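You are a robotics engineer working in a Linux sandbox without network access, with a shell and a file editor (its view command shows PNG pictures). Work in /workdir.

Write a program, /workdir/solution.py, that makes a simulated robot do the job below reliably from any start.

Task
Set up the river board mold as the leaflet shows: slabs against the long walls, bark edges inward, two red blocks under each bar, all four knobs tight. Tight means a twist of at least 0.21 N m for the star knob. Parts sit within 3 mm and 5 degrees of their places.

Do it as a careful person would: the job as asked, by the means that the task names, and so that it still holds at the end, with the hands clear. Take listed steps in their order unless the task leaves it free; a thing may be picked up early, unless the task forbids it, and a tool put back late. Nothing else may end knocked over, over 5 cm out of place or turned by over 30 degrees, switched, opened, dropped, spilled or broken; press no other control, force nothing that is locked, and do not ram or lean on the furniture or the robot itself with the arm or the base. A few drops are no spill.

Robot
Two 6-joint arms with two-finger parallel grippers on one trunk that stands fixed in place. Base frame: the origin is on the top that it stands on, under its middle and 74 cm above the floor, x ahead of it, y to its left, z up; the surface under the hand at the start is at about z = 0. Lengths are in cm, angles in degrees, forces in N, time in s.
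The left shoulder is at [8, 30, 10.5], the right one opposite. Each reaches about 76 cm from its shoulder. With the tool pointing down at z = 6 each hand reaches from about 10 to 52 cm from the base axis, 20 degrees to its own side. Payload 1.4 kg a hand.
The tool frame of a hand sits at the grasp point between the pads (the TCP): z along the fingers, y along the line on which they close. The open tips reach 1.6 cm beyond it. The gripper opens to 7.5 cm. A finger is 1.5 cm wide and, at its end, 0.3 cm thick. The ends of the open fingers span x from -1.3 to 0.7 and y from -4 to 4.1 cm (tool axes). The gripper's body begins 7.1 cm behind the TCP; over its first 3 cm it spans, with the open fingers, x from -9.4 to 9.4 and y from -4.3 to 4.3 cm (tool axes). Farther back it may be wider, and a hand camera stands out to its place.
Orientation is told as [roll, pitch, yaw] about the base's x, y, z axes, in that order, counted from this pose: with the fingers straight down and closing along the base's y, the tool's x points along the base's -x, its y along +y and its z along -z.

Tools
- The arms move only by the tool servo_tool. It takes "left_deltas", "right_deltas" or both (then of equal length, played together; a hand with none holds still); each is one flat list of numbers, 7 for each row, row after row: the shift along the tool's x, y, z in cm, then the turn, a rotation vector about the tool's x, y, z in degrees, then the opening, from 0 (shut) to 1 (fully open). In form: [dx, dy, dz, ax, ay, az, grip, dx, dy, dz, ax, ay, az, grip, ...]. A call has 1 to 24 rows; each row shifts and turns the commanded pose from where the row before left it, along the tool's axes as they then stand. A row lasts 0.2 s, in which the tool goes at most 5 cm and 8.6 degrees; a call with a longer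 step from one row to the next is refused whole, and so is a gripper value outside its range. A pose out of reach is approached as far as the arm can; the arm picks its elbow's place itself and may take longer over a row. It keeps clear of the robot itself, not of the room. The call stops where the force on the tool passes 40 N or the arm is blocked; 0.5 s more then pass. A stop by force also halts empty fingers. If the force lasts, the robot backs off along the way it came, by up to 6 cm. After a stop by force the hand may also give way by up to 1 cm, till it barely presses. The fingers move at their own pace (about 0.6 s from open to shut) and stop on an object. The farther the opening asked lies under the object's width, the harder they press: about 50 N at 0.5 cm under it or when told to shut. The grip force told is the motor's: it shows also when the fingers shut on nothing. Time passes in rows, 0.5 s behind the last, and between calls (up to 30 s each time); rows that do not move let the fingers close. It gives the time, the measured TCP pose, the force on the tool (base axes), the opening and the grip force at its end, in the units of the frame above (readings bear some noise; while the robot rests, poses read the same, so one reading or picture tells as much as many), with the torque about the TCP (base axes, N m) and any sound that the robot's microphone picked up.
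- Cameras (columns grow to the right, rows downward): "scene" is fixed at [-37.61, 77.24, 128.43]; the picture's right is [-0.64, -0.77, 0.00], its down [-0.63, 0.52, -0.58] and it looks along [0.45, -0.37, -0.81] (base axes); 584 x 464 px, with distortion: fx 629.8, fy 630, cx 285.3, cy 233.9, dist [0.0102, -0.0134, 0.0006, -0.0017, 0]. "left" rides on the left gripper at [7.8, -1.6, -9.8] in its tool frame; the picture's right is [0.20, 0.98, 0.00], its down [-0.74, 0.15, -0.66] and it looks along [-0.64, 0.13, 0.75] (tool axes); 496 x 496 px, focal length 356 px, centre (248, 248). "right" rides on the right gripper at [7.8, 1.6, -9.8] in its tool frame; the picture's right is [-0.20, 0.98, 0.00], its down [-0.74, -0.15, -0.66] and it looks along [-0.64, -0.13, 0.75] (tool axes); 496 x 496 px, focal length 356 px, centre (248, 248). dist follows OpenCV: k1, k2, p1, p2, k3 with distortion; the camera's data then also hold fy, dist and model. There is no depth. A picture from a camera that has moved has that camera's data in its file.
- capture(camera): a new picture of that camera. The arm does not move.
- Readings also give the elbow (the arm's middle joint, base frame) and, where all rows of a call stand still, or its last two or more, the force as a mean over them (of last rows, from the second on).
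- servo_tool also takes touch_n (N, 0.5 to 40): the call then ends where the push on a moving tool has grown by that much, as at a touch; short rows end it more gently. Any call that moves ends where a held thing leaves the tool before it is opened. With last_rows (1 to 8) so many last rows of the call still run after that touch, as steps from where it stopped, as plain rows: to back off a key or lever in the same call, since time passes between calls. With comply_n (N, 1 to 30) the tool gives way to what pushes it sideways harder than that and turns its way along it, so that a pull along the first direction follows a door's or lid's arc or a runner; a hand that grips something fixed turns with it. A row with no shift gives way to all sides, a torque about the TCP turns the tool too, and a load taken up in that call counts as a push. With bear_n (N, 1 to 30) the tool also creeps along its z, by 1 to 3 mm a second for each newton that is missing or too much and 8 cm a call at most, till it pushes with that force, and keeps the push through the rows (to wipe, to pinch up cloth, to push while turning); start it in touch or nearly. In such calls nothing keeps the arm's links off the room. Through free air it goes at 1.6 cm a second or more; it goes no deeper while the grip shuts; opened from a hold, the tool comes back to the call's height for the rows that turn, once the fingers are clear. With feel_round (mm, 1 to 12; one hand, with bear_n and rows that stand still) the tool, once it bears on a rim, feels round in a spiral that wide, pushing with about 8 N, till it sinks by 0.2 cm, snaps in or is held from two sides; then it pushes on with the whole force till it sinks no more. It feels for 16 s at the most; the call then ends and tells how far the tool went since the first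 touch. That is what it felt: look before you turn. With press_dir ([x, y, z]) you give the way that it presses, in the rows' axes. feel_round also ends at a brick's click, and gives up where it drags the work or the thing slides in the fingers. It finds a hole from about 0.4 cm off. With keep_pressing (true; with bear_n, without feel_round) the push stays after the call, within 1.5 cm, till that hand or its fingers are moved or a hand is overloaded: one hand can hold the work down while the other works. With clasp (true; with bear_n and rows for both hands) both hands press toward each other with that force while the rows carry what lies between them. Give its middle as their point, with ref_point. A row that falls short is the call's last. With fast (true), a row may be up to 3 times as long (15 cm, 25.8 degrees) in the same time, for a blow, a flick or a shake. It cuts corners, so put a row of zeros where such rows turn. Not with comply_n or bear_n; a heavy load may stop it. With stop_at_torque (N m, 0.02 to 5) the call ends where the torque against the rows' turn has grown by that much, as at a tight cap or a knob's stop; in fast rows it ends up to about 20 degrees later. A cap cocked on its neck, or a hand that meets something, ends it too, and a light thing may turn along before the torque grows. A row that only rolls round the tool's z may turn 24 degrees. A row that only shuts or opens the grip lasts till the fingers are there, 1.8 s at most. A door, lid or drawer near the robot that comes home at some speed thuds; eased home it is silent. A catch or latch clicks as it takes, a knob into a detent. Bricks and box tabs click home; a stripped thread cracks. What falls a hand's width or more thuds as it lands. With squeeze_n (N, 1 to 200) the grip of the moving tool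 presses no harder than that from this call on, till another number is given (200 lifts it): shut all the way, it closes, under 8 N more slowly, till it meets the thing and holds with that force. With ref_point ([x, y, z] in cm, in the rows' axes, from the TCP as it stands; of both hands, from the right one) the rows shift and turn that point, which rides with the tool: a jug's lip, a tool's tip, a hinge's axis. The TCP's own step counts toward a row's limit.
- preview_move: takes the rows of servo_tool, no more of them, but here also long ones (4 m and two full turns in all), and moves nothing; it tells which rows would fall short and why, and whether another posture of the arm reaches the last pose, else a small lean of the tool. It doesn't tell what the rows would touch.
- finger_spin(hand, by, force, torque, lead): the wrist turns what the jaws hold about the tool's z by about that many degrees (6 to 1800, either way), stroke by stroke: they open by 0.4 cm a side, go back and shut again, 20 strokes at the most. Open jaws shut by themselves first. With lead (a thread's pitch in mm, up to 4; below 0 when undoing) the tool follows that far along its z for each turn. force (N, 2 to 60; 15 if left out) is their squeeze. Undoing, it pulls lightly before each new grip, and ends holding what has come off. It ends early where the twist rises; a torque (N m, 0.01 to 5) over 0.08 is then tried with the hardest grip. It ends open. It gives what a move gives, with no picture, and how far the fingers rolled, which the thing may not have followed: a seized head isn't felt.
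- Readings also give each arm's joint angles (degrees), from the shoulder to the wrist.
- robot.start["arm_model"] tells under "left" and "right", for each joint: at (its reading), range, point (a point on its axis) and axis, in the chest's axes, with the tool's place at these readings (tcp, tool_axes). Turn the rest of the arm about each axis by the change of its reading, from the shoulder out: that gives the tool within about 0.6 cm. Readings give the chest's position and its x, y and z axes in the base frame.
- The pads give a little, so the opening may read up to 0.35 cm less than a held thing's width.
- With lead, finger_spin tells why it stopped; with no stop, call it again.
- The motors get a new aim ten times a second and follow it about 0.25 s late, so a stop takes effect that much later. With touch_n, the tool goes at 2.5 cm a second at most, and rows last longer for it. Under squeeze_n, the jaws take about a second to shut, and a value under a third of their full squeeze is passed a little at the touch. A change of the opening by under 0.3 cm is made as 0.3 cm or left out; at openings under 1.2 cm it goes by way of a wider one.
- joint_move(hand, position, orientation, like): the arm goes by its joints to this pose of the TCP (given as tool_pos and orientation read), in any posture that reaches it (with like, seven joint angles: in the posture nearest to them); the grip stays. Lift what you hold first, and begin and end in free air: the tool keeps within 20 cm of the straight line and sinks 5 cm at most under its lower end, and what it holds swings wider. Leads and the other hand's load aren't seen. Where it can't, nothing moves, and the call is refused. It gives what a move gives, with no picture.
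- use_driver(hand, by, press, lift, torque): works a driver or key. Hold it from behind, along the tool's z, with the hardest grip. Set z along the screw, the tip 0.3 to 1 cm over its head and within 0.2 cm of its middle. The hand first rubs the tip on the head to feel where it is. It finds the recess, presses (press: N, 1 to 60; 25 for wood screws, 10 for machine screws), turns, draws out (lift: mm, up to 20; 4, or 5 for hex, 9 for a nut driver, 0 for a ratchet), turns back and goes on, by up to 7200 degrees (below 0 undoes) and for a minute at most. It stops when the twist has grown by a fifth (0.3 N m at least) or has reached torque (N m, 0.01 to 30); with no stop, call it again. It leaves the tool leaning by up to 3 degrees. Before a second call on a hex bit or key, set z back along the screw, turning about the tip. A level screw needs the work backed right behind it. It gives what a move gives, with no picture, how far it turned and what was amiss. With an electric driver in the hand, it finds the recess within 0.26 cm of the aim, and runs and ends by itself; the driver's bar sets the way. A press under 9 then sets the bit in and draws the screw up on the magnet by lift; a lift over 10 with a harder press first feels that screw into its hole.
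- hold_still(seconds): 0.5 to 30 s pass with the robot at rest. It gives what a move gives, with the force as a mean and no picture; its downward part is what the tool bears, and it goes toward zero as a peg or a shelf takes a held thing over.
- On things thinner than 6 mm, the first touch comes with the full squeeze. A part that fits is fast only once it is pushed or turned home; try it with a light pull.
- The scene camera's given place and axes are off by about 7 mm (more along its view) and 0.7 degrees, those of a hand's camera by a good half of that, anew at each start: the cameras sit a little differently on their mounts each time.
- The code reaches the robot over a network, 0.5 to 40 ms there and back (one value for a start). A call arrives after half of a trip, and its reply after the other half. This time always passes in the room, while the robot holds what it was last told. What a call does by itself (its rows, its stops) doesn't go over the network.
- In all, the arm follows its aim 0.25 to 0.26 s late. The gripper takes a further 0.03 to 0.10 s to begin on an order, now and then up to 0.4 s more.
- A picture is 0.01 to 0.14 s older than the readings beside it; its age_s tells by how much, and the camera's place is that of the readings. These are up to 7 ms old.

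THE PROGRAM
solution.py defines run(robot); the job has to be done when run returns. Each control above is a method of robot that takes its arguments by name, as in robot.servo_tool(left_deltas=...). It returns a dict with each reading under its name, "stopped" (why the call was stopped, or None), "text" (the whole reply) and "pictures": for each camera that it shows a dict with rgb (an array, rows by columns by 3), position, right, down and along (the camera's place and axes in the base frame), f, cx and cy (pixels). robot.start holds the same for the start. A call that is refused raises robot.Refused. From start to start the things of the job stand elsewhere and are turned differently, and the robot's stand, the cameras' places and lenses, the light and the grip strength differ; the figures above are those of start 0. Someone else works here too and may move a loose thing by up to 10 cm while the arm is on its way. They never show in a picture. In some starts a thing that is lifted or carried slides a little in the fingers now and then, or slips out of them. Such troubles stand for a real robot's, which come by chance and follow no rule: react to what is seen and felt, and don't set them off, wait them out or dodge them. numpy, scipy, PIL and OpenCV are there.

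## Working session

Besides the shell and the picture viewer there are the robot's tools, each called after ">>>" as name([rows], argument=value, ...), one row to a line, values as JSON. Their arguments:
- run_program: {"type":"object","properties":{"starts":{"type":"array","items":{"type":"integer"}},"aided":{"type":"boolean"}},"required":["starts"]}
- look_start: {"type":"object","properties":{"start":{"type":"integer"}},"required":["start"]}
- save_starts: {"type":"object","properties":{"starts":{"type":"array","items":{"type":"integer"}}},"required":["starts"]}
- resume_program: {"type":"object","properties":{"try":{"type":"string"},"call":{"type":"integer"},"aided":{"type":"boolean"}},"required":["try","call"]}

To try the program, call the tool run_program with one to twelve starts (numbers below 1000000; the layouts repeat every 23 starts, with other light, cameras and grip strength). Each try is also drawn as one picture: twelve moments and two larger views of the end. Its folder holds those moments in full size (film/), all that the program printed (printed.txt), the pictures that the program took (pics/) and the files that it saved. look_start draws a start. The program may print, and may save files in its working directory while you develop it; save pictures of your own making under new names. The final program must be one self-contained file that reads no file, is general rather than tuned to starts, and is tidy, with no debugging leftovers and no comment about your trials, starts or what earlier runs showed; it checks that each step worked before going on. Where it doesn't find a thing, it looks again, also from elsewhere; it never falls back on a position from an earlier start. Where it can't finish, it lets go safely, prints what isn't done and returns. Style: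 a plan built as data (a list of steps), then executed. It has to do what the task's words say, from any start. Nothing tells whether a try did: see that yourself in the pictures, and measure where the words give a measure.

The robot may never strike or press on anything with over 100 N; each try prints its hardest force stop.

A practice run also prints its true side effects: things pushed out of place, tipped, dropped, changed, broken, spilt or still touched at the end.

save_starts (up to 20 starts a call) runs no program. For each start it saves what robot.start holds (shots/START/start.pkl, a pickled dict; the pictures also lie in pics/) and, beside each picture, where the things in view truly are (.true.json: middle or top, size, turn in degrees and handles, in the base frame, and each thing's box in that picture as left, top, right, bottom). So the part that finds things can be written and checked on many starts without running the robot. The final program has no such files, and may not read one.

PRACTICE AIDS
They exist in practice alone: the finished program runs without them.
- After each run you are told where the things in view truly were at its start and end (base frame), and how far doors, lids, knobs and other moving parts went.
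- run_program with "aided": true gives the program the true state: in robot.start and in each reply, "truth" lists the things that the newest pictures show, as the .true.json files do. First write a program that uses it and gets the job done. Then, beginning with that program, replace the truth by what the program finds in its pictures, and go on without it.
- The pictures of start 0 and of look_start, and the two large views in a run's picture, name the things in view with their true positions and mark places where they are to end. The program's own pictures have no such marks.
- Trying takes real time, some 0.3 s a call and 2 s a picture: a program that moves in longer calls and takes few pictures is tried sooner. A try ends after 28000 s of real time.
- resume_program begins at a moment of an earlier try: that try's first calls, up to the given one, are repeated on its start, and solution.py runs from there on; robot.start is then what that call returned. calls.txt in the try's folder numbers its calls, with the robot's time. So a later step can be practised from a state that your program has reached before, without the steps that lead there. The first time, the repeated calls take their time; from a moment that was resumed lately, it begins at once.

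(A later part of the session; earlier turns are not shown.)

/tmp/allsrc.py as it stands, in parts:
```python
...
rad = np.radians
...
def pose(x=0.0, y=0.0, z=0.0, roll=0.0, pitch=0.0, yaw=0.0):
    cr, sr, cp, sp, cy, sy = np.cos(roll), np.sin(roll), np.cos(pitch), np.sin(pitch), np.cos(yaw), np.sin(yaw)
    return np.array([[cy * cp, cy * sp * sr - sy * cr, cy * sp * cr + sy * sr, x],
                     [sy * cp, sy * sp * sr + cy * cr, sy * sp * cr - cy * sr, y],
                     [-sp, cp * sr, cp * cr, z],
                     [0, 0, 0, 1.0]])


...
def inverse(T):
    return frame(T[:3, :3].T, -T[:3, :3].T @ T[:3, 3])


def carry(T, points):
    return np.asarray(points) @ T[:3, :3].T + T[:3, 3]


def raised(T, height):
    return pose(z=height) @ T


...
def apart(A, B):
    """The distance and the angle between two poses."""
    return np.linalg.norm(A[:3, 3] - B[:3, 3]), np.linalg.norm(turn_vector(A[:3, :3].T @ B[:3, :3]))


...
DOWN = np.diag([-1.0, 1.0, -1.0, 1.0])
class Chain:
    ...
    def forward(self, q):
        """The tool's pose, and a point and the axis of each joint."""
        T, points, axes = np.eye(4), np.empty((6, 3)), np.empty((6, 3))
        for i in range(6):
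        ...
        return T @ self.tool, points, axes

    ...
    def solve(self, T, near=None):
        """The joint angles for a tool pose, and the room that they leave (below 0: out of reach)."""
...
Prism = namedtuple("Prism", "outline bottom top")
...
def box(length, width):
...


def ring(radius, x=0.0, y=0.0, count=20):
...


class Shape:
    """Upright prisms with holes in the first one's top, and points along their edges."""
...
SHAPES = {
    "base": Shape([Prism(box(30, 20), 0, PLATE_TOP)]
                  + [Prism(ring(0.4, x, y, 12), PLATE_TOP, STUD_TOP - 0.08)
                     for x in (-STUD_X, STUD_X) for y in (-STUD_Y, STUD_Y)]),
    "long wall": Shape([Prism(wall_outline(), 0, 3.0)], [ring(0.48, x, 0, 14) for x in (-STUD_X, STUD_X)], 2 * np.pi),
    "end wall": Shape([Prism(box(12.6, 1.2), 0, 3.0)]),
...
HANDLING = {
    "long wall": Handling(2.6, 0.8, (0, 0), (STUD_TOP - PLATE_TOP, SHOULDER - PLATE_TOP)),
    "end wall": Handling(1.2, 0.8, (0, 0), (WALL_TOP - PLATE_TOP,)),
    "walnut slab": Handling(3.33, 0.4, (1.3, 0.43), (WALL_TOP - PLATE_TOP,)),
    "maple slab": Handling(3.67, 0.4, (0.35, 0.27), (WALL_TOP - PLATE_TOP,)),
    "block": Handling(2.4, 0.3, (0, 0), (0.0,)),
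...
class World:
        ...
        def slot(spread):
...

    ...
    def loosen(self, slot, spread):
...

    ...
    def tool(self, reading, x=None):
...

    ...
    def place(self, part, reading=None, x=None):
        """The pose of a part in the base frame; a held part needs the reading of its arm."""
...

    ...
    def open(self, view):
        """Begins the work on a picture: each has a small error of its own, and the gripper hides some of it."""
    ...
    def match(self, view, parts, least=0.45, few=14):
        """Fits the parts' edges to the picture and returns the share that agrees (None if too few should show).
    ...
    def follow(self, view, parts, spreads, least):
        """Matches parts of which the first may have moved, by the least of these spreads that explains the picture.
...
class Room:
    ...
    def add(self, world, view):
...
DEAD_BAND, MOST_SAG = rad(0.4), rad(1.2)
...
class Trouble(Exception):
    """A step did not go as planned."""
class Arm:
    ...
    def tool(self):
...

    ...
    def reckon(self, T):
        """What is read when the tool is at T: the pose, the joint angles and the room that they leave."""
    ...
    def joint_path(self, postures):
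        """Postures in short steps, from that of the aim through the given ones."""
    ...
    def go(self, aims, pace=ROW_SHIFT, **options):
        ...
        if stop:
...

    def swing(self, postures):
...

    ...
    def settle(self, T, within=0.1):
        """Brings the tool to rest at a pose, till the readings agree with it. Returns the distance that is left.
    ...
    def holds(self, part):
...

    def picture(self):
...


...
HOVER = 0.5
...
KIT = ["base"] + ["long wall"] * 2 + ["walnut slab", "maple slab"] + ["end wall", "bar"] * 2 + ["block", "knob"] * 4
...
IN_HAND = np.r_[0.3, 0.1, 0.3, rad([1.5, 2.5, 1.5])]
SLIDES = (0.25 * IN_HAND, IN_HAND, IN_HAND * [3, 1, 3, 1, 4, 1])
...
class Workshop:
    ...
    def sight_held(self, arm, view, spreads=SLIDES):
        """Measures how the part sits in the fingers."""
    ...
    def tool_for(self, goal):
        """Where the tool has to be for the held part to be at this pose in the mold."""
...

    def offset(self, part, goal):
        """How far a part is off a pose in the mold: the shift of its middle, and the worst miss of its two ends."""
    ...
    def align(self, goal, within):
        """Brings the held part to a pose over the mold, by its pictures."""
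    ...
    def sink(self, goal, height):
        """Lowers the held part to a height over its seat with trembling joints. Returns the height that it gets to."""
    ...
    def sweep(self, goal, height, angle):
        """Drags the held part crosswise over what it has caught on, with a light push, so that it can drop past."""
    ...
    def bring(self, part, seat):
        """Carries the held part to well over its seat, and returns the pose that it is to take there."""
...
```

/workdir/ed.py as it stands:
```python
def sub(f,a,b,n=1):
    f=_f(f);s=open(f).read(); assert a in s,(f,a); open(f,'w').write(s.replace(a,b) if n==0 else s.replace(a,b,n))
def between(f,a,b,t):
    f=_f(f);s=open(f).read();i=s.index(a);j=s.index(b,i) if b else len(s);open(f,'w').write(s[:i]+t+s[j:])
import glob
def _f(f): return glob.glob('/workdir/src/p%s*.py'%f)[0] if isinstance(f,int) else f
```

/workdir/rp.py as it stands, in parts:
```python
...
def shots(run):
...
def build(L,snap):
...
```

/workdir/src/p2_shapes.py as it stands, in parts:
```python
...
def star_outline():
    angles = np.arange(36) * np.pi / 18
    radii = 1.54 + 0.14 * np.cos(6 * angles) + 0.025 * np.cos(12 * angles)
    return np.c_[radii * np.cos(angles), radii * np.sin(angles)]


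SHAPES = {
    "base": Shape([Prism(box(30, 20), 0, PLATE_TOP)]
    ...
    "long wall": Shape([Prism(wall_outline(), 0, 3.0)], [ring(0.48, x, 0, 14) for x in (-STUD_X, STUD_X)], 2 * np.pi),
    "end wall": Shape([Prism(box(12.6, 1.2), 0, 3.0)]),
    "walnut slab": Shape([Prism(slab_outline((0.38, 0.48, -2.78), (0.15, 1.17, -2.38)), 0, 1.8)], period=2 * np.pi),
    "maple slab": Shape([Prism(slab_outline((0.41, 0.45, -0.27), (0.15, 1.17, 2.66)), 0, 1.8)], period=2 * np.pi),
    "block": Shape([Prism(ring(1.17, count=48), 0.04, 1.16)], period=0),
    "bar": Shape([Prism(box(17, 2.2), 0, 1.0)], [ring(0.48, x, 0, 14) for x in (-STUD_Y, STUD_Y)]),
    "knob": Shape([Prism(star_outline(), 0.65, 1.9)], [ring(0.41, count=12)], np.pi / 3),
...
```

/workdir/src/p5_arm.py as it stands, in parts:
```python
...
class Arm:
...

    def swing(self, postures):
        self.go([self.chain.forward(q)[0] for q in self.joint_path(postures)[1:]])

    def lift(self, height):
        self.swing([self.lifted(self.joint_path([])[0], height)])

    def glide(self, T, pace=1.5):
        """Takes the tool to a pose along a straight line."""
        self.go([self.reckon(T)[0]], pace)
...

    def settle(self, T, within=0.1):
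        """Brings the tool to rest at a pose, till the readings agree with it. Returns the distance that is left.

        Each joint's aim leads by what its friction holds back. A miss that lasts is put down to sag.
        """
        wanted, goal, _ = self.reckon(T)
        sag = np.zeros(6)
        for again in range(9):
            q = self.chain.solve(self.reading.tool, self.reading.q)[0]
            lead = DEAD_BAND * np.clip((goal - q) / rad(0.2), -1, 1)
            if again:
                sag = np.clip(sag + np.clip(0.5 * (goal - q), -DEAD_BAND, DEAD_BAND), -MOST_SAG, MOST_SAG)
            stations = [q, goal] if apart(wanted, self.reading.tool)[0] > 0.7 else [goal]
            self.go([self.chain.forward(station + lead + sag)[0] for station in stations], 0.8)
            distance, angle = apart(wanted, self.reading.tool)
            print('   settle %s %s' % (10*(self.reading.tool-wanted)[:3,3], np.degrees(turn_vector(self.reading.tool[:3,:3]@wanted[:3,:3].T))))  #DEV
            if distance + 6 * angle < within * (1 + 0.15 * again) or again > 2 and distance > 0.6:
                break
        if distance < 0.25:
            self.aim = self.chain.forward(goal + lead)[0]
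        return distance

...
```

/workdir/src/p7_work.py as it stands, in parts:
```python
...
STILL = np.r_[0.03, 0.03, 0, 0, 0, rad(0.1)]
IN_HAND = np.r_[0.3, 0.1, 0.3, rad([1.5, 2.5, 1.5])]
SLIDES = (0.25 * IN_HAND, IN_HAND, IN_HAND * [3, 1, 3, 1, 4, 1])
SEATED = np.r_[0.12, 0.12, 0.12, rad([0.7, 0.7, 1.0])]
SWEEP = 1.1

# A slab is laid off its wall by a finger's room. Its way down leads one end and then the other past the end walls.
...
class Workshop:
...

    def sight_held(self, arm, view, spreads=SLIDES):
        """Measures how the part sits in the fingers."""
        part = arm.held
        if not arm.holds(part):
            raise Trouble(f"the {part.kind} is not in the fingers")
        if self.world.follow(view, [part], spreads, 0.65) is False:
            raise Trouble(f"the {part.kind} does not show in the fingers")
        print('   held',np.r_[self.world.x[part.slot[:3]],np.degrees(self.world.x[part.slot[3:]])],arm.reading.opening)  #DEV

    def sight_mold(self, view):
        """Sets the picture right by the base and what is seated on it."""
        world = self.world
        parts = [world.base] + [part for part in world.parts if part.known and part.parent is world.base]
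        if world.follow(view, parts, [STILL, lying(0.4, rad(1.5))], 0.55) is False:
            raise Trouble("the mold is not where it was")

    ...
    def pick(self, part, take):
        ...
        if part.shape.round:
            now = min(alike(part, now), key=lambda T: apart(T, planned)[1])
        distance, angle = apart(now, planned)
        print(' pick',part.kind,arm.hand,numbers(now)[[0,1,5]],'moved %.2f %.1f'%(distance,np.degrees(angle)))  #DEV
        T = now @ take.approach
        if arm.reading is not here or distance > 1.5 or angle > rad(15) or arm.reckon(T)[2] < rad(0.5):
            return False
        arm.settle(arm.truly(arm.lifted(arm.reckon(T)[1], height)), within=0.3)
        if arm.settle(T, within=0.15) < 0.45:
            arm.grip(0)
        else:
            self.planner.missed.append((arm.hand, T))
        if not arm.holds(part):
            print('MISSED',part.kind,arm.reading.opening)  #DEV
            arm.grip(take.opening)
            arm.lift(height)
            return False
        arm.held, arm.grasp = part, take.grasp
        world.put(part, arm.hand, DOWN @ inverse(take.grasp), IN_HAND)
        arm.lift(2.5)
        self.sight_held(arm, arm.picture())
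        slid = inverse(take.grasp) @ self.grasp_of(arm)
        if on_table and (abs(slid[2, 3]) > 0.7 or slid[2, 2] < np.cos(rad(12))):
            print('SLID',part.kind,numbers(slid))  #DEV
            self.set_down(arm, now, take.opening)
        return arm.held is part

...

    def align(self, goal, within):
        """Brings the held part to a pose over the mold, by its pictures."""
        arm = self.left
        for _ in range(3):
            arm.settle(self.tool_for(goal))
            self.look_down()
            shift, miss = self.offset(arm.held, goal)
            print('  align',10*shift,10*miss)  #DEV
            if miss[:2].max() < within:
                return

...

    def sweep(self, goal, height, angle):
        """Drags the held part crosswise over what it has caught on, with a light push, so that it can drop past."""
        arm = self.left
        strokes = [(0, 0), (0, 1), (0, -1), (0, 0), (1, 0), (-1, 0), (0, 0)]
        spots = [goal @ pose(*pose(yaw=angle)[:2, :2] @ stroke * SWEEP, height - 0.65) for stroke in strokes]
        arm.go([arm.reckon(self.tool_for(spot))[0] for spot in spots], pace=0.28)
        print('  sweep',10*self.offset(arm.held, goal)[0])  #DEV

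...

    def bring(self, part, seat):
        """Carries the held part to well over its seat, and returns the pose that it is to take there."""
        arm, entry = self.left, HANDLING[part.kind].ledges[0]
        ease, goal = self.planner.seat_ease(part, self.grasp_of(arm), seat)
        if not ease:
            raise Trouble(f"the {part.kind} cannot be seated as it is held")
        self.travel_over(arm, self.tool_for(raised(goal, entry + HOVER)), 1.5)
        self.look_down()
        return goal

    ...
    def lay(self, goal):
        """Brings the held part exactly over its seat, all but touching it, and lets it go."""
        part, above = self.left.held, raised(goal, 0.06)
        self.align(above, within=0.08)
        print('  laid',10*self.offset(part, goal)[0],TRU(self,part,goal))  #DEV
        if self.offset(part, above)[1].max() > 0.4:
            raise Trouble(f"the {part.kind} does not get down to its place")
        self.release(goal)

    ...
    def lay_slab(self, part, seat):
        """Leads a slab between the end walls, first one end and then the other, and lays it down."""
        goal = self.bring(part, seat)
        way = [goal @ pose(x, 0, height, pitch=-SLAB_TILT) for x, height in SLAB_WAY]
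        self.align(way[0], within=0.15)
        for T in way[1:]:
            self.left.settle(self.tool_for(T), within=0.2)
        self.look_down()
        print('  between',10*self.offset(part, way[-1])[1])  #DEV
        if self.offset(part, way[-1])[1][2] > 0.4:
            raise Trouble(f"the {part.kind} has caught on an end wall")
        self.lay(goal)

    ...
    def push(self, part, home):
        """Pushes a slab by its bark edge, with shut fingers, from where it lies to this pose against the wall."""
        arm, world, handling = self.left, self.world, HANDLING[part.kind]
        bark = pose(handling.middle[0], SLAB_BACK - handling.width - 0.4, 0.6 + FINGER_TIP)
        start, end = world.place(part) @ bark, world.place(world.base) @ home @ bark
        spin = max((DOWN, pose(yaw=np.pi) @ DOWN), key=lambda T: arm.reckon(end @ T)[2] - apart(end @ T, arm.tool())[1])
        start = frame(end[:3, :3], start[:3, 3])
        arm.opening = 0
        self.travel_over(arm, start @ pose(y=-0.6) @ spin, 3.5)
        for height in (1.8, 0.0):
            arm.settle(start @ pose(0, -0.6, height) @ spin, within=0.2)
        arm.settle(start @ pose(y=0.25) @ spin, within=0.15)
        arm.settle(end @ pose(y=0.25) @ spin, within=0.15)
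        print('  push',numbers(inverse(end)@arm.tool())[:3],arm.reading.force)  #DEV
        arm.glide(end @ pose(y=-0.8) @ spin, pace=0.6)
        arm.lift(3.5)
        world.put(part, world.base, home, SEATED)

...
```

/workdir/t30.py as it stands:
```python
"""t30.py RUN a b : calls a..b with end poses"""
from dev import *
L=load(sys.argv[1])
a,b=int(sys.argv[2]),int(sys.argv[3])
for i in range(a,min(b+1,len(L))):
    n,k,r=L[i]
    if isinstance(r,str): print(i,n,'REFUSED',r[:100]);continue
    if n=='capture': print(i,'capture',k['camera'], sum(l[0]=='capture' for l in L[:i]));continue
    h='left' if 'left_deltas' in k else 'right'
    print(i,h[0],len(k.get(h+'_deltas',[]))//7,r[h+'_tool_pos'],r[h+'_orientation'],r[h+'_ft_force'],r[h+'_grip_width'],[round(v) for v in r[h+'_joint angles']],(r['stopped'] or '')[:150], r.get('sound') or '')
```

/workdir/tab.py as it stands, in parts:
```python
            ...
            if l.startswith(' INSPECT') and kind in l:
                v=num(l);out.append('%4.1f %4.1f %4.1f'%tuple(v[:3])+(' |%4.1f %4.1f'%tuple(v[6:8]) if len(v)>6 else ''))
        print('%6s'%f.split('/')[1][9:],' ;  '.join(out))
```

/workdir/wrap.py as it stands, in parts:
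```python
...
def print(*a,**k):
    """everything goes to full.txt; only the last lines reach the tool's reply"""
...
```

View /workdir/view/a.png

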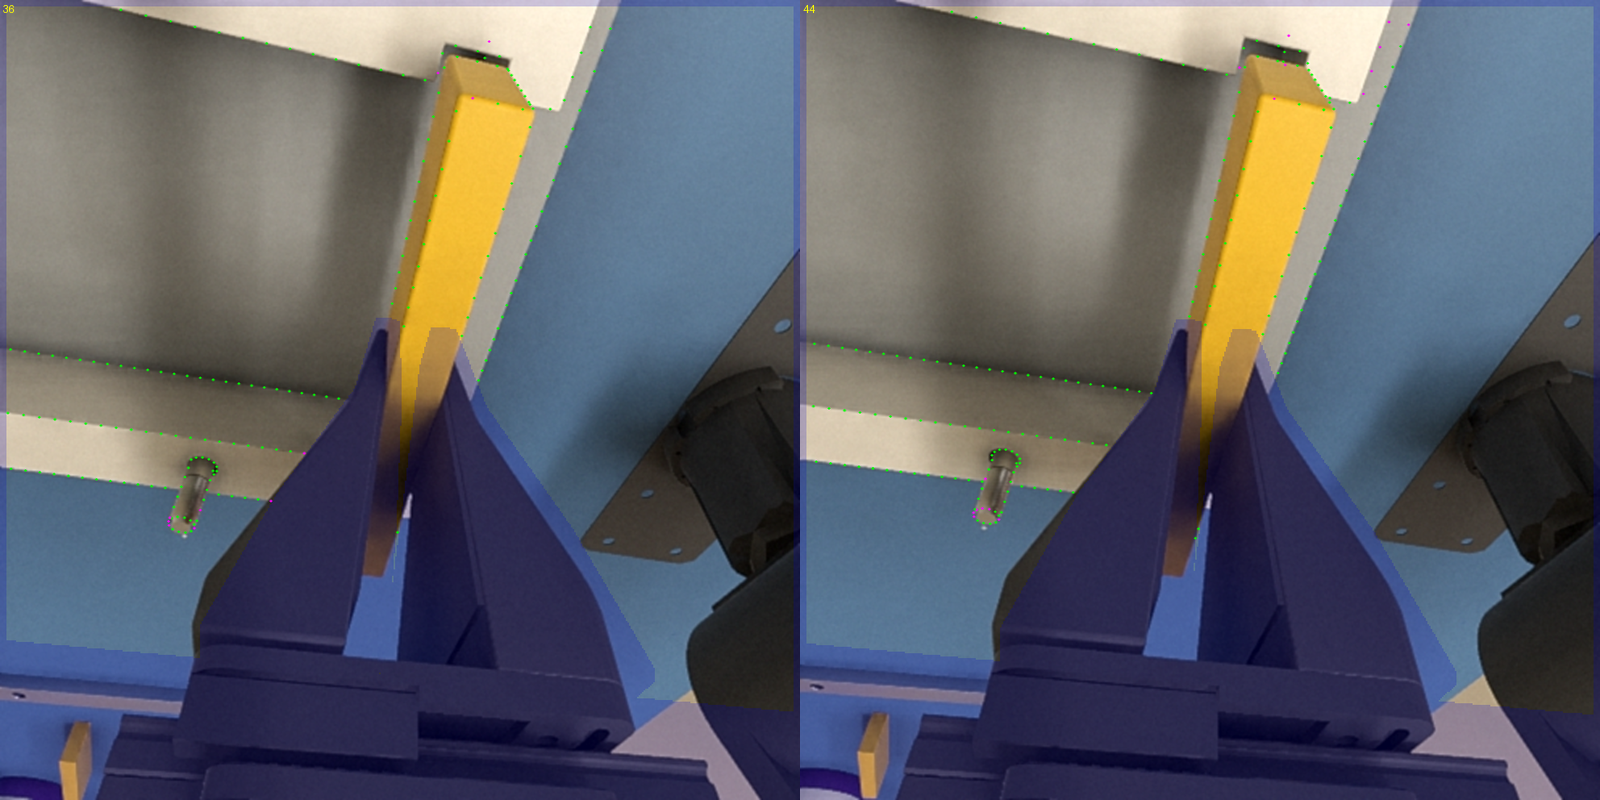

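```bash
cd /workdir && cat > t40.py <<'E'
"""bias of held parts over the mold, refitted with a loose prior, for shrunk models"""
from rp import *
import multiprocessing as mp
NAMES={'mold base':'base','long white wall':'long wall','yellow end wall':'end wall','clamp bar':'bar','dark walnut slab':'walnut slab','pale maple slab':'maple slab','red block':'block','star knob':'knob'}
def things(r):
    T=r.get('truth') if isinstance(r,dict) else None
    return (T['things'] if isinstance(T,dict) else T) or []
def shrunk(kind,d,dz):
    S=SHAPES[kind];p=S.prisms[0];o=p.outline
    if kind=='end wall': return Shape([Prism(box(12.6-2*d,1.2-2*d),dz,3-dz)])
    if kind=='bar': return Shape([Prism(box(17-2*d,2.2-2*d),dz,1-dz)],[ring(0.48,x,0,14) for x in(-7,7)])
    if kind=='long wall': return Shape([Prism(o-d*np.sign(o)*(np.abs(o)==np.abs(o).max(0)),dz,3-dz)],[ring(0.48,x,0,14) for x in(-6,6)],2*np.pi)
    if kind=='block': return Shape([Prism(ring(1.2-d,count=48),dz,1.2-dz)],period=0)
    return S
H={'end wall':3,'bar':1,'long wall':3,'block':1.2,'knob':1.9,'walnut slab':1.8,'maple slab':1.8}
def one(a):
    run,kind,opts=a;L,V=shots(run);out=[];seen=set()
    for snap in V:
        i=snap[0];T=things(L[i][2]);b=[t for t in T if t['name']=='mold base']
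        held=[k for k,(par,kn) in enumerate(snap[4]) if par=='left' and KIT[k]==kind]
        if not held or not b or (held[0],i//6) in seen: continue
        W,v=build(L,snap);p=W.parts[held[0]];est=inverse(W.place(W.base))@W.place(p,v.reading)
        if abs(est[0,3])>13 or abs(est[1,3])>8 or sum(s[0]==held[0] for s in seen)>2: continue
        seen.add((held[0],i//6))
        B=pose(*b[0]['centre'][:2],0,yaw=rad(b[0]['yaw']));B=min((B,B@pose(yaw=np.pi)),key=lambda A:apart(A,W.place(W.base))[1])
        c=[carry(inverse(B),t['centre']) for t in T if NAMES.get(t['name'])==kind]
        if not c: continue
        row=[]
        for o in [None]+opts:
            W,v=build(L,snap);p=W.parts[held[0]]
            if o:
                p.shape=shrunk(kind,*o)
                for _ in range(2): W.loosen(p.slot,IN_HAND*0.7);W.match(v,[p])
            e=carry(inverse(W.place(W.base))@W.place(p,v.reading),[0,0,H[kind]/2]);t=min(c,key=lambda t:np.linalg.norm(t-e))
            R=(inverse(W.place(W.base))@W.tool(v.reading)@DOWN)[:3,:3];row.append(10*R.T@(e-t))
        if np.abs(row[0]).max()<12: out.append(row)
    return out
if __name__=='__main__':
    runs=[r.split('/')[1] for k in('026','027','028') for r in sorted(glob.glob(f'runs/{k}_*'))]
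    kind=sys.argv[1];opts=eval(sys.argv[2])
    with mp.Pool(2) as P: R=np.array(sum(P.map(one,[(r,kind,opts) for r in runs]),[]))
    for j,o in enumerate([None]+opts): print(kind,o,len(R),'median',np.median(R[:,j],0),'sd',R[:,j].std(0))
E
timeout 560 python3 t40.py "end wall" "[(0,0),(0.02,0.02),(0.04,0.04)]"; for k in "long wall" bar block; do timeout 200 python3 t40.py "$k" "[(0,0),(0.03,0.03)]"; done; for k in knob "walnut slab" "maple slab"; do python3 t40.py "$k" "[]"; done
```

```text
end wall None 78 median [ 0.97  0.63 -2.43] sd [0.87 0.65 1.32]
end wall (0, 0) 78 median [ 1.    0.74 -2.7 ] sd [0.89 0.72 1.82]
end wall (0.02, 0.02) 78 median [ 0.38  0.28 -0.43] sd [0.88 0.69 1.85]
end wall (0.04, 0.04) 78 median [-0.03 -0.02  1.33] sd [0.88 0.66 1.96]
long wall None 82 median [-0.13  0.33  0.72] sd [0.79 0.97 0.61]
long wall (0, 0) 82 median [-0.14  0.32  0.64] sd [0.79 0.98 0.67]
long wall (0.03, 0.03) 82 median [-0.63  0.32  2.03] sd [0.75 0.97 0.62]
bar None 17 median [ 1.08  0.12 -0.75] sd [0.52 0.53 0.93]
bar (0, 0) 17 median [ 1.04  0.1  -0.99] sd [0.56 0.47 0.6 ]
bar (0.03, 0.03) 17 median [ 0.5  -0.03  1.24] sd [0.59 0.5  0.9 ]
block None 113 median [ 1.39  0.57 -1.22] sd [1.08 0.73 1.14]
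block (0, 0) 113 median [ 3.46  1.01 -4.22] sd [1.21 0.79 1.37]
block (0.03, 0.03) 113 median [ 1.2   0.49 -1.19] sd [1.18 0.78 1.33]
knob None 26 median [ 1.28  0.08 -0.98] sd [0.79 0.53 0.28]
walnut slab None 40 median [0.02 0.56 0.23] sd [0.92 1.   0.74]
maple slab None 40 median [0.84 0.3  0.07] sd [1.45 0.65 1.87]
```

```bash
cd /workdir && for r in 258,272 1555,1571; do sed -n ${r}p runs/028_start45/full.txt | grep -v "follow\|\[pic" | cut -c1-120; done; grep -n "checkpoint" runs/028_start45/full.txt | cut -c1-50 | tr '\n' ';' | cut -c1-900; grep " pick block" runs/028_start45/full.txt | awk '{print $3,$4,$5,$6}' | uniq -c | head -20
```

```text
   settle [-4.17 -2.01 -8.44] [-0.97  0.7   0.14]
   settle [-0.47 -3.31 -2.94] [-0.78  0.59 -0.01]
   settle [ -2.97  -1.51 -12.54] [-1.42  1.1   0.04]
   settle [-0.82 -1.66 -5.62] [-0.6   0.49 -0.06]
   settle [-2.12 -0.06 -4.82] [-0.32  0.28  0.14]
   settle [-0.12 -1.46 -4.62] [-0.35  0.02 -0.21]
   settle [-2.22 -0.96 -3.12] [-0.31  0.36  0.09]
   settle [-0.32 -2.06 -3.12] [-0.42  0.29 -0.16]
   settle [-1.92  0.74  3.08] [0.06 0.06 0.24]
   settle [ 1.38 -0.86  2.58] [ 0.03 -0.2  -0.11]
   settle [-0.42  1.54  2.78] [ 0.22 -0.3   0.04]
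   settle [ 0.08 -1.46 -5.82] [-0.21  0.35 -0.11]
MISSED end wall 4.18
   held [  0.19  -0.07  -1.96  -0.25  -1.81 -30.01] 2.2
   settle [-0.78 -0.99  0.46] [ 0.18 -0.2  -0.29]
 set down [27.79  0.19  0.01  0.01 -0.01 -0.  ]
 pick block left [27.66  0.07 -0.  ] moved 0.18 0.0
   settle [-16.9    2.55 -19.02] [ 1.02  3.82 -0.45]
   settle [-12.6    4.05 -16.62] [ 1.22  3.31 -0.55]
   settle [-11.1    6.65 -14.22] [1.38 2.81 0.24]
   settle [ -9.     5.65 -11.72] [ 1.29  2.41 -0.15]
   settle [-18.8    8.09  -1.64] [ 1.55  4.23 -0.38]
   settle [-17.3    8.89  -1.84] [ 1.34  4.14 -0.17]
   settle [-17.5    8.69  -1.94] [ 1.24  4.14 -0.26]
   settle [-17.3    8.49  -1.94] [ 1.34  4.34 -0.17]
MISSED block 5.34
22: == checkpoint 48  t=81;56: == checkpoint 74  t=136;123: == checkpoint 125  t=199;249: == checkpoint 206 trouble t=348;252: == checkpoint 216  t=362;313: == checkpoint 276 trouble t=436;314: == checkpoint 278  t=440;635: == checkpoint 485 trouble t=761;641: == checkpoint 498  t=778;678: == checkpoint 534 trouble t=820;679: == checkpoint 536  t=822;997: == checkpoint 720 trouble t=1078;1003: == checkpoint 733  t=1093;1142: == checkpoint 839  t=1199;1189: == checkpoint 876  t=1260;1276: == checkpoint 932  t=1315;1381: == checkpoint 1011  t=1407;1418: == checkpoint 1033  t=1439;1469: == checkpoint 1061  t=1469;1545: == checkpoint 1110 trouble t=1517;1546: == checkpoint 1112  t=1520;1631: == checkpoint 1203 trouble t=1676;1632: == checkpoint 1205  t=1678;1720: == checkpoint 1303 trouble t=1854;1721: == checkpoint 1305  t=1856;1807: == checkpoint 1390 trouble t=1993;1808: == checkpoint 139
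      1 left [21.96 -1.63 0.
      1 left [20.53 -6.35 0.
      1 left [ 31.03 -20.04
      1 right [ 37.62 -19.87
      1 left [27.66 0.07 -0.
      1 left [27.81 0.13 -0.
      1 left [27.59 0.43 -0.
      1 left [27.56 0.44 -0.01]
      1 left [27.08 0.84 -0.01]
      1 left [26.61 0.88 0.
      1 left [28.65 20.68 -0.48]
      1 left [28.51 20.78 -0.49]
      1 left [28.82 20.83 -0.48]
      1 left [28.55 20.7 -0.48]
      1 right [28.22 20.2 -0.48]
      1 left [32.47 10.94 0.01]
      1 left [32.3 11.14 0.01]
      1 left [26.44 0.75 -0.
      1 left [26.61 0.81 -0.
      1 left [26.47 0.85 -0.01]
```

```bash
cd /workdir && python3 t30.py 028_start45 1112 1135 | cut -c1-150; echo; python3 t30.py 028_start45 216 236 | cut -c1-150;  sed -n 1546,1556p runs/028_start45/full.txt | cut -c1-120
```

```text
1112 l 4 [27.67, 21.59, 14.3] [-5.2, -23.2, -86.6] [-0.9, 0.2, -1.9] 7.48 [14, -8, 0, 107, 79, 66, -73]  
1113 l 24 [28.2, 26.18, 23.38] [-23.3, 13.4, 82.5] [1.2, -0.6, 0.6] 7.48 [-16, -23, 0, 104, 81, 69, 72]  
1114 l 6 [29.82, 29.36, 25.33] [-16.8, 23.1, 120.0] [0.3, -0.1, -0.4] 7.48 [-22, -26, 0, 104, 81, 71, 105]  
1115 r 21 [37.53, -20.07, 4.58] [1.7, 0.2, 29.2] [2.6, 0.7, 1.9] 5.4 [18, 25, 0, 92, 63, 88, -11]  
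1116 capture right 176
1117 r 1 [37.2, -19.79, 4.08] [1.7, 0.4, 29.3] [3.1, 0.6, 0.0] 5.4 [19, 25, 0, 94, 62, 88, -10]  
1118 r 4 [37.35, -19.73, 1.86] [1.6, 0.2, 29.3] [1.9, 0.1, 1.4] 5.4 [19, 26, 0, 97, 58, 88, -10]  
1119 r 1 [37.2, -19.75, 1.75] [1.6, 0.4, 28.9] [1.1, 1.6, 0.7] 5.4 [19, 26, 0, 97, 57, 88, -10]  
1120 r 1 [37.2, -19.74, 1.73] [1.7, 0.4, 28.9] [0.1, -0.1, -0.2] 2.2 [19, 26, 0, 97, 57, 88, -10]  
1121 r 1 [36.67, -19.93, 3.24] [2.0, 2.1, 28.9] [-0.5, -0.1, -2.1] 2.2 [19, 26, 0, 95, 62, 88, -10]  
1122 capture right 177
1123 r 14 [27.18, -0.14, 4.68] [2.9, 1.7, 29.4] [0.9, 0.4, 0.8] 2.2 [51, 32, 0, 82, 67, 87, 21]  
1124 r 4 [27.21, -0.14, 3.05] [2.7, 2.4, 28.8] [0.6, 0.4, 1.3] 2.2 [50, 34, 0, 83, 64, 87, 22]  
1125 r 4 [27.31, 0.05, 2.21] [2.8, 2.1, 28.9] [-0.5, 0.6, 1.7] 2.2 [51, 34, 0, 84, 63, 87, 22]  
1126 r 1 [27.3, 0.02, 2.04] [2.9, 2.1, 28.9] [-0.8, -1.0, 2.5] 2.28 [51, 34, 0, 85, 62, 86, 22]  
1127 r 1 [27.32, 0.03, 1.98] [2.9, 2.1, 28.9] [0.7, 1.3, 0.9] 5.4 [50, 34, 0, 85, 62, 87, 22]  
1128 r 2 [27.14, -0.19, 3.65] [2.3, 3.5, 28.9] [-0.8, -1.2, -0.9] 5.4 [51, 34, 0, 81, 67, 87, 22]  
1129 r 24 [19.58, -49.31, 27.37] [-20.9, 25.4, 64.6] [1.3, 1.2, 2.3] 5.4 [-29, -28, 0, 102, 81, 112, -104]  
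1130 r 1 [19.56, -49.33, 27.37] [-20.8, 25.5, 64.6] [1.0, 0.7, 1.9] 5.4 [-29, -28, 0, 102, 81, 112, -104]  
1131 l 21 [25.69, 1.28, 2.77] [0.4, 5.5, -1.1] [-1.7, 1.8, -0.1] 5.36 [48, 30, 0, 91, 64, 86, 47]  
1132 capture left 178
1133 l 7 [25.56, 0.86, 2.6] [0.8, 4.9, -1.5] [-0.6, 1.3, -0.8] 5.36 [49, 30, 0, 90, 64, 87, 48]  
1134 l 7 [25.99, 1.01, 2.84] [1.0, 4.4, -1.6] [-2.4, 1.9, -1.4] 5.36 [49, 30, 0, 90, 64, 87, 47]  
1135 l 6 [26.14, 1.27, 3.08] [1.2, 3.9, -0.8] [-0.1, 0.0, -1.7] 5.36 [49, 30, 0, 90, 64, 88, 48]  

216 l 3 [30.63, 44.24, 11.8] [1.5, 1.3, 92.1] [0.2, -0.5, -2.3] 3.58 [-37, 10, 0, 96, 76, 90, 55]  
217 l 22 [38.67, 76.64, 7.1] [-0.6, -30.3, 84.0] [-1.3, -3.0, 0.9] 4.18 [-53, 64, 0, 22, 68, 105, 28]  
218 capture left 47
219 l 3 [38.07, 77.49, 6.54] [0.0, -31.0, 84.1] [-1.6, -3.7, -0.7] 4.18 [-54, 63, 0, 24, 66, 105, 27]  
220 l 2 [38.34, 77.21, 6.29] [0.1, -30.7, 84.0] [3.4, 3.5, 0.5] 4.18 [-53, 63, 0, 24, 66, 105, 27]  
221 l 2 [37.94, 77.31, 5.93] [0.5, -30.2, 83.9] [-1.9, -2.4, -0.3] 4.18 [-54, 63, 0, 25, 65, 105, 27]  
222 l 4 [38.31, 77.18, 6.48] [0.4, -30.4, 83.8] [-2.3, -1.5, -0.4] 4.18 [-53, 66, 0, 18, 70, 105, 27]  
223 l 2 [38.06, 77.36, 5.52] [0.9, -29.7, 83.6] [2.8, 2.4, -0.2] 4.18 [-54, 67, 0, 19, 68, 105, 27]  
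224 l 6 [38.23, 77.24, 2.05] [1.1, -29.2, 83.4] [2.4, 3.6, 2.0] 4.16 [-53, 62, 0, 36, 57, 105, 27]  
225 l 2 [38.1, 77.4, 2.13] [0.9, -29.5, 83.7] [-1.9, -1.7, -1.9] 4.18 [-54, 62, 0, 37, 56, 105, 27]  
226 l 1 [38.3, 77.26, 2.15] [0.6, -29.5, 83.5] [0.6, 1.0, -1.6] 4.18 [-53, 62, 0, 37, 56, 105, 27]  
227 l 1 [38.09, 77.31, 2.3] [1.0, -29.5, 83.6] [0.6, -0.3, -0.7] 4.18 [-53, 62, 0, 36, 56, 105, 27]  
228 l 1 [38.28, 77.2, 2.3] [0.9, -29.4, 83.4] [-4.4, -4.7, -1.8] 4.18 [-53, 62, 0, 36, 56, 105, 27]  
229 l 1 [38.12, 77.48, 2.92] [0.7, -29.9, 83.9] [-4.3, -6.7, -1.4] 4.18 [-54, 62, 0, 35, 58, 105, 27]  
230 l 2 [38.45, 77.32, 2.87] [0.4, -29.9, 83.7] [-0.2, 0.3, 1.1] 4.18 [-53, 62, 0, 35, 57, 105, 27]  
231 l 2 [38.27, 77.56, 2.89] [0.3, -30.1, 83.9] [1.3, 2.2, 1.2] 4.18 [-54, 62, 0, 35, 57, 105, 27]  
232 l 1 [38.32, 77.26, 2.03] [1.0, -29.6, 83.4] [-2.6, -3.5, -0.9] 4.18 [-53, 62, 0, 37, 56, 105, 27]  
233 l 1 [38.33, 77.25, 2.05] [1.0, -29.6, 83.4] [-1.7, -1.1, -0.2] 4.18 [-53, 62, 0, 37, 56, 105, 27]  
234 l 5 [38.5, 77.35, 6.48] [0.1, -31.0, 83.8] [-3.5, -3.4, -0.6] 4.18 [-53, 66, 0, 19, 68, 105, 27]  
235 l 10 [38.05, 77.38, 6.36] [-22.1, -19.8, 92.0] [3.9, 7.8, 1.1] 4.18 [-61, 59, 0, 34, 59, 81, 30]  
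236 capture left 48
 == checkpoint 1112  t=1520
    [pic 176]
   follow block 1.0 0.5
 pick block right [ 37.62 -19.87   0.  ] moved 0.15 0.1
   settle [-0.61 -0.76 -1.39] [0.03 0.14 0.1 ]
   settle [ 0.85 -0.07  0.92] [ 0.1  -0.22  0.1 ]
   settle [-0.65 -0.27 -0.18] [ 0.   -0.04 -0.3 ]
    [pic 177]
   follow block 0.97 0.075
   held [  0.19  -0.07  -1.96  -0.25  -1.81 -30.01] 2.2
   settle [-0.78 -0.99  0.46] [ 0.18 -0.2  -0.29]
```

```bash
cd /workdir && sed -i "s/'%4.1f %4.1f %4.1f'%tuple(v\[:3\])+(' |%4.1f %4.1f'%tuple(v\[6:8\])/'%4.1f %4.1f %4.1f'%tuple(v[:3])+(' |%4.1f %4.1f'%tuple(v[6:8])/" tab.py && python3 tab.py 028 block slab bar; grep -h "laid" runs/028_start41/full.txt runs/028_start23/full.txt| cut -c1-100; grep -B12 -A12 "held thing left" runs/028_start43/full.txt | grep -v "settle\|follow\|\[pic" | cut -c1-140; grep -h "  push" runs/028_*/full.txt
```

```text
== block
    23 -1.9  1.5  0.1 |-2.9  1.4 ;   0.2  0.3  0.1 |-0.1  0.1 ;   0.1 -0.5  0.1 |-0.2 -0.0 ;  -1.0 -0.5  0.1 |-1.0 -0.8 ;  -0.2  0.6  0.1 |-0.8  0.5
    41 -2.5  0.1  0.0 |-2.1  0.4 ;  -1.2 -1.1  0.1 |-1.2 -1.6 ;  -0.1 -0.5  0.1 | 0.0 -1.1 ;  -0.7 -0.1  0.0 | 0.1  0.4 ;  -0.8 -0.1  0.1 |-0.1  0.3
    43 -0.6 -0.5  0.0 |-1.1 -0.6 ;  -0.7  0.5  0.0 |-0.9  0.4 ;   0.3 -0.8  0.1 | 0.1 -0.3 ;  -1.0 -1.4  0.1 |-0.8 -0.8
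    45 -0.4  0.9  0.1 |-0.6  1.1 ;   0.8  0.7  0.0 | 0.1 -0.6 ;  -0.0 -3.4  0.1 |-0.7 -3.7
== slab
    23  2.2 -13.2  0.0 | 0.5 -13.7 ;   0.9  2.1 -0.0 |-0.8  1.3 ;   1.0 -14.8 -0.1 | 1.8 -15.5 ;   0.4  0.3 -0.2 | 0.5 -0.5
    41 -0.3 -13.5  0.0 |-0.2 -13.0 ;  -0.8  0.6 -0.1 |-0.7  1.1 ;   2.2 -13.7  0.0 | 2.8 -14.1 ;  -0.2  2.8 -0.1 | 0.3  0.0
    43 -0.5 -13.1 -0.1 |-0.2 -14.0 ;  -0.6  0.8 -0.1 |-0.7  1.1 ;   1.6 -12.4  0.0 | 1.8 -12.1 ;  -0.5  2.5 -0.0 | 0.3  0.0
    45  0.9 -12.7  0.0 | 0.8 -13.0 ;  -0.7  0.7 -0.1 |-0.7  1.1 ;  -1.4 -13.5 -0.1 |-1.2 -12.9 ;   1.0 -0.1 -0.1 | 0.3  0.0
== bar
    23 -0.5 -0.6 -0.4 |-1.3 -0.5 ;   0.6  0.8 -0.3 | 1.5  1.0
    41  0.5  0.6 -0.3 |-0.1  1.0 ;  -1.5  0.8  3.2 | 0.1  1.0 ;   0.1  0.4  0.5 | 0.1  0.0
    43 -0.1  0.2  0.7 | 0.1  1.0 ;   0.1  0.4  0.3 |-0.9  0.1
    45 
  laid [ 0.02 -0.09  0.31] ('true', array([ 0.8 ,  0.49, -0.  ]))
  laid [-0.84  0.62  0.46] ('true', array([ 2.77, -0.58,  5.  ]))
  laid [ 0.1  -1.07  4.28] ('true', array([ 0.86, -0.71,  3.2 ]))
  laid [ 0.24 -0.29  0.63] ('true', array([-0.14, -0.67,  1.2 ]))
  laid [ 0.03 -0.46 -0.06] ('true', array([ 0.02, -1.11,  1.2 ]))
  laid [-0.74  0.42  0.01] ('true', array([-0.92,  0.43,  1.2 ]))
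  laid [0.38 0.54 1.13] ('true', array([-0.11,  0.33,  2.2 ]))
  laid [0.02 0.16 0.26] ('true', array([ 0.51, -0.15,  1.  ]))
  laid [-2.26 -2.21  2.3 ] ('true', array([ 0.67, -1.13,  1.  ]))
  laid [ 0.71 -0.32  0.61] ('true', array([-0.83,  0.45,  2.2 ]))
  laid [ 0.36  0.62 -0.17] ('true', array([-0.12,  0.14,  1.2 ]))
  laid [-0.31 -0.55  1.23] ('true', array([0.17, 0.9 , 0.2 ]))
  laid [0.49 0.68 1.09] ('true', array([-0.19,  0.34,  2.2 ]))
  laid [ 0.01 -0.09  0.61] ('true', array([-0.83,  0.45,  1.2 ]))
 INSPECT bar [0.06 0.38 0.34] [0.07 0.62 0.59] ('true', array([-0.9 ,  0.07,  0.  ]))
 == checkpoint 510  t=665
 pick knob left [19.17 76.92  0.19] moved 0.06 0.1
Trouble with the knob: the left arm was stopped: stopped in row 2 (left hand): the held thing left the tool; the commanded pose is now the m
 == checkpoint 518 trouble t=679
 == checkpoint 521  t=682
 pick knob right [ 15.67 -20.29  -0.44] moved 0.08 0.0
   held [ 0.13 -0.02 -2.09  0.37 -0.48 -1.02] 2.84
  push [ 0.07  0.12 -0.03] [2.2 0.7 0.9]
  push [0.01 0.1  0.08] [-0.2 -1.3  1.5]
  push [-0.03 -0.01  0.05] [-1.  -2.1  1.7]
  push [0.09 0.2  0.05] [-2.3  1.2 -0.8]
  push [-0.03 -0.    0.01] [-2.4 -0.9  0.8]
  push [0.06 0.07 0.01] [ 2.6  0.  -0.9]
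  push [ 0.13 -0.04  0.02] [-0.9  2.3 -0.5]
  push [-0.1  -0.01 -0.05] [-0.2 -2.2 -0.6]
```

```bash
cd /workdir && python3 t30.py 028_start43 511 521 | cut -c1-170; grep -n -A3 "pick knob" runs/028_start43/full.txt | grep -v settle | cut -c1-100; python3 - <<'E'
import glob,re,collections
for r in('026','027','028'):
    D=collections.defaultdict(list)
    for f in sorted(glob.glob(f'/workdir/runs/{r}_*/full.txt')):
        k=None;n=0
        for l in open(f):
            if l.startswith(' pick'): k=re.match(r' pick (.*) (left|right)',l).group(1);n=0
            if l.startswith('  sweep'): n+=1
            if l.startswith(' INSPECT') and 'wall' in l or l.startswith(' INSPECT bar') or 'not go in' in l or l.startswith(' TIGHT'): D[k].append(n)
    for k,v in D.items(): print(r,k,v)
E
```

```text
511 l 23 [19.16, 76.84, 5.61] [1.4, -1.5, -44.4] [-1.3, -3.9, -1.0] 5.87 [-70, 47, 0, 54, 78, 88, -115]  
512 capture left 108
513 l 1 [19.36, 76.88, 5.62] [1.5, -1.3, -44.5] [-0.5, -2.0, 0.5] 5.87 [-70, 47, 0, 54, 78, 88, -114]  
514 l 6 [19.17, 77.05, 2.42] [1.5, -1.3, -44.3] [0.1, 0.2, 0.6] 5.87 [-70, 47, 0, 60, 71, 88, -115]  
515 l 1 [19.31, 76.76, 2.04] [0.6, -1.7, -44.5] [-1.9, -4.9, -1.9] 5.87 [-70, 48, 0, 60, 72, 88, -115]  
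516 l 2 [19.2, 77.15, 2.29] [1.2, -1.5, -44.3] [-1.4, -4.4, 0.3] 5.87 [-70, 48, 0, 60, 72, 88, -115]  
517 l 1 [19.2, 77.19, 2.34] [1.3, -1.4, -44.3] [-1.4, -3.3, -0.8] 2.81 [-70, 48, 0, 60, 72, 88, -115]  
518 l 2 [19.32, 77.34, 4.47] [1.5, -1.3, -44.3] [0.5, 0.4, 0.2] 0.0 [-70, 48, 0, 55, 76, 88, -114] stopped in row 2 (left hand): the held thing left the tool; the command
519 l 1 [19.32, 77.34, 4.47] [1.5, -1.3, -44.3] [0.1, -0.2, 0.5] 0.0 [-70, 48, 0, 55, 76, 88, -114]  
520 l 1 [19.33, 77.33, 4.47] [1.5, -1.3, -44.3] [0.0, 0.8, 0.7] 1.19 [-70, 48, 0, 55, 76, 88, -114]  
521 l 2 [19.45, 77.57, 9.25] [4.5, 0.1, -44.4] [0.3, 0.0, -0.6] 1.19 [-70, 46, 0, 48, 82, 88, -114]  
692: pick knob left [19.17 76.92  0.19] moved 0.06 0.1
--
702: pick knob right [ 15.67 -20.29  -0.44] moved 0.08 0.0
--
713: pick knob left [14.51 -9.89 -0.02] moved 0.06 1.2
--
773: pick knob left [27.63 80.57  0.36] moved 0.32 1.1
--
793: pick knob left [22.75 67.44 -0.  ] moved 0.22 0.0
--
862: pick knob right [ 46.9  -19.45   0.15] moved 0.05 0.0
--
875: pick knob left [33.48 -0.28  0.03] moved 0.14 1.9
--
937: pick knob left [18.69 77.95  0.59] moved 0.16 0.3
026 long wall [2, 0, 0, 0, 2, 2, 0, 0, 1, 0, 1, 2]
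026 end wall [0, 0, 1, 0, 1, 1, 1, 0, 0, 0, 0]
027 long wall [0, 0, 0, 0, 2, 0, 2, 0, 0, 2, 1, 0]
027 end wall [0, 1, 1, 0, 1, 1, 4, 3, 1, 0, 1, 0]
028 long wall [0, 1, 1, 0, 1, 1, 0, 0]
028 end wall [2, 8, 0, 0, 0, 2, 0, 8, 8, 8, 1, 1]
028 bar [1, 1, 0, 1, 1, 1, 1]
028 knob [0, 0, 1, 0, 0, 1, 0, 3, 1, 0, 1, 2]
```

```bash
cd /workdir && cat > e6.py <<'E'
from ed import *
sub(2,'Prism(ring(1.17, count=48), 0.04, 1.16)','Prism(ring(1.16, count=48), 0.04, 1.16)')
sub(2,'Prism(box(12.6, 1.2), 0, 3.0)','Prism(box(12.54, 1.145), 0.03, 2.97)')
sub(2,'Prism(box(17, 2.2), 0, 1.0)','Prism(box(16.97, 2.17), 0.015, 0.985)')
sub(2,'radii = 1.54 + 0.14','radii = 1.525 + 0.14')
sub(2,'SHAPES = {','# Rounded edges make the small parts look a little smaller than they are.\nSHAPES = {')
sub(5,'''    def swing(self, postures):
        self.go([self.chain.forward(q)[0] for q in self.joint_path(postures)[1:]])
''','''    def swing(self, postures):
        """Goes through free air. What the joints then miss beyond their friction is taken out of later aims."""
        self.go([self.chain.forward(q)[0] for q in self.joint_path(postures)[1:]])
        miss = postures[-1] - self.chain.solve(self.reading.tool, self.reading.q)[0]
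        excess = np.clip(miss - np.clip(miss, -2 * DEAD_BAND, 2 * DEAD_BAND), -MOST_SAG, MOST_SAG)
        print('   excess',np.degrees(excess)) if np.abs(excess).max()>0.005 else 0  #DEV
        self.aim = self.chain.forward(postures[-1] - excess)[0]
''')
sub(5,'def settle(self, T, within=0.1):','def settle(self, T, within=0.1, touching=False):')
sub(5,'''A miss that lasts is put down to sag.
''','''A miss that lasts is put down to sag, which later
        aims allow for as well, unless the tool may be touching something.
''')
sub(5,'within * (1 + 0.15 * again)','within * (1 + 0.05 * again ** 2)')
sub(5,'        if distance < 0.25:\n','        if distance < 0.25 and not touching:\n')
sub(7,'if arm.settle(T, within=0.15) < 0.45:','if arm.settle(T, within=0.15) < HANDLING[part.kind].tip + 0.2:')
sub(7,'''    def align(self, goal, within):''','''    def align(self, goal, within, touching=False):''')
sub(7,'arm.settle(self.tool_for(goal))','arm.settle(self.tool_for(goal), touching=touching)')
sub(7,'self.align(above, within=0.08)','self.align(above, within=0.08, touching=True)')
sub(7,'self.left.settle(self.tool_for(T), within=0.2)','self.left.settle(self.tool_for(T), within=0.2, touching=True)')
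sub(7,'''        arm.settle(start @ pose(y=0.25) @ spin, within=0.15)
        arm.settle(end @ pose(y=0.25) @ spin, within=0.15)
''','''        for T in (start, end):
            arm.settle(T @ pose(y=0.25) @ spin, within=0.15, touching=True)
''')
between(7,'    def sight_held(','    def sight_mold','''    def sight_held(self, arm, view, fresh=False):
        """Measures how a part that was just taken sits in the fingers, or whether it has slid since."""
        world, part = self.world, arm.held
        if not arm.holds(part):
            raise Trouble(f"the {part.kind} is not in the fingers")
        x, P = world.x.copy(), world.P.copy()
        if world.follow(view, [part], SLIDES, 0.65) is False:
            raise Trouble(f"the {part.kind} does not show in the fingers")
        if not fresh and np.dot(apart(pose(*x[part.slot]), pose(*world.x[part.slot])), (1, part.shape.high[0])) < 0.2:
            world.x, world.P = x, P
        print('   held',np.r_[self.world.x[part.slot[:3]],np.degrees(self.world.x[part.slot[3:]])],arm.reading.opening)  #DEV

''')
sub(7,'self.sight_held(arm, arm.picture())','self.sight_held(arm, arm.picture(), fresh=True)')
sub(7,'IN_HAND = np.r_[0.3, 0.1, 0.3,','IN_HAND = np.r_[0.3, 0.1, 0.2,')
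sub(7,'IN_HAND * [3, 1, 3, 1, 4, 1]','IN_HAND * [3, 1, 4, 1, 4, 1]')
between(7,'    def sweep(','    def bring(','''    def sweep(self, goal, height, angle, aside=0.0):
        """Drags the held part crosswise over what it has caught on, with a light push, so that it can drop past."""
        arm = self.left
        strokes = np.array([(0, 0), (0, 1), (0, -1), (0, 0), (1, 0), (-1, 0), (0, 0)]) * SWEEP + [aside, 0]
        spots = [goal @ pose(*pose(yaw=angle)[:2, :2] @ stroke, height - 0.65) for stroke in strokes]
        arm.go([arm.reckon(self.tool_for(spot))[0] for spot in spots], pace=0.28)
        print('  sweep',10*self.offset(arm.held, goal)[0])  #DEV

    def insert(self, goal):
        """Leads the held part past its ledges and onto its seat. It never leans on one by more than a few newtons."""
        arm, ledges = self.left, HANDLING[self.left.held.kind].ledges
        height, sweeps = ledges[0] + HOVER, list(SWEEPS)
        self.align(raised(goal, height), within=0.08)
        arm.settle(self.tool_for(raised(goal, ledges[0] - 0.3)), within=0.2, touching=True)
        while sweeps:
            ledge = next((ledge for ledge in ledges if ledge < height + 0.7), 0)
            before, height = height, self.sink(goal, max(min(height, ledge) - 0.9, -0.55))
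            if height < 0.3 or height < 0.45 and ledge == 0:
                return
            if height > before - 0.3:
                height = max(height, min((ledge for ledge in ledges if ledge > height - 0.7), default=0))
                self.align(raised(goal, height + HOVER), within=0.12)
                self.sweep(goal, height, *sweeps.pop(0))
        raise Trouble(f"the {arm.held.kind} does not go in")

''')
sub(7,'SWEEP = 1.1\n','''
# The reach of the strokes with which a part feels for its way, and each try's direction and shift to the side.
SWEEP = 1.1
SWEEPS = [(rad(angle), aside) for angle, aside in
          ((0, 0), (45, 0), (0, 0.3), (180, 0.3), (135, 0), (90, 0.3), (270, 0.3), (180, 0))]
''')
E
python3 e6.py && grep -n "self.height\|shape.height" src/*.py | cut -c1-170
```

```text
src/p2_shapes.py:33:        self.outline, self.height = prisms[0].outline, prisms[0].top
src/p2_shapes.py:43:            rows += self._rim(hole[::-1], self.height, 0, False)
src/p4_find.py:37:    core = shape.points[(shape.points[:, 2] == shape.height) & (shape.owner == 0)] * [0.7, 0.5, 1]
src/p4_find.py:48:    top, foot = (view.project(camera, np.dstack([xs, ys, 0 * xs + z])) for z in (shape.height, 0.1))
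src/p6_plan.py:104:        points = part.shape.points[part.shape.points[:, 2] == part.shape.height][::2] * [1, 1, 0]
src/p7_work.py:154:        planned, height = world.place(part), part.shape.height + 1.3
src/p7_work.py:205:        arm.lift(part.shape.height + 1.5)
```

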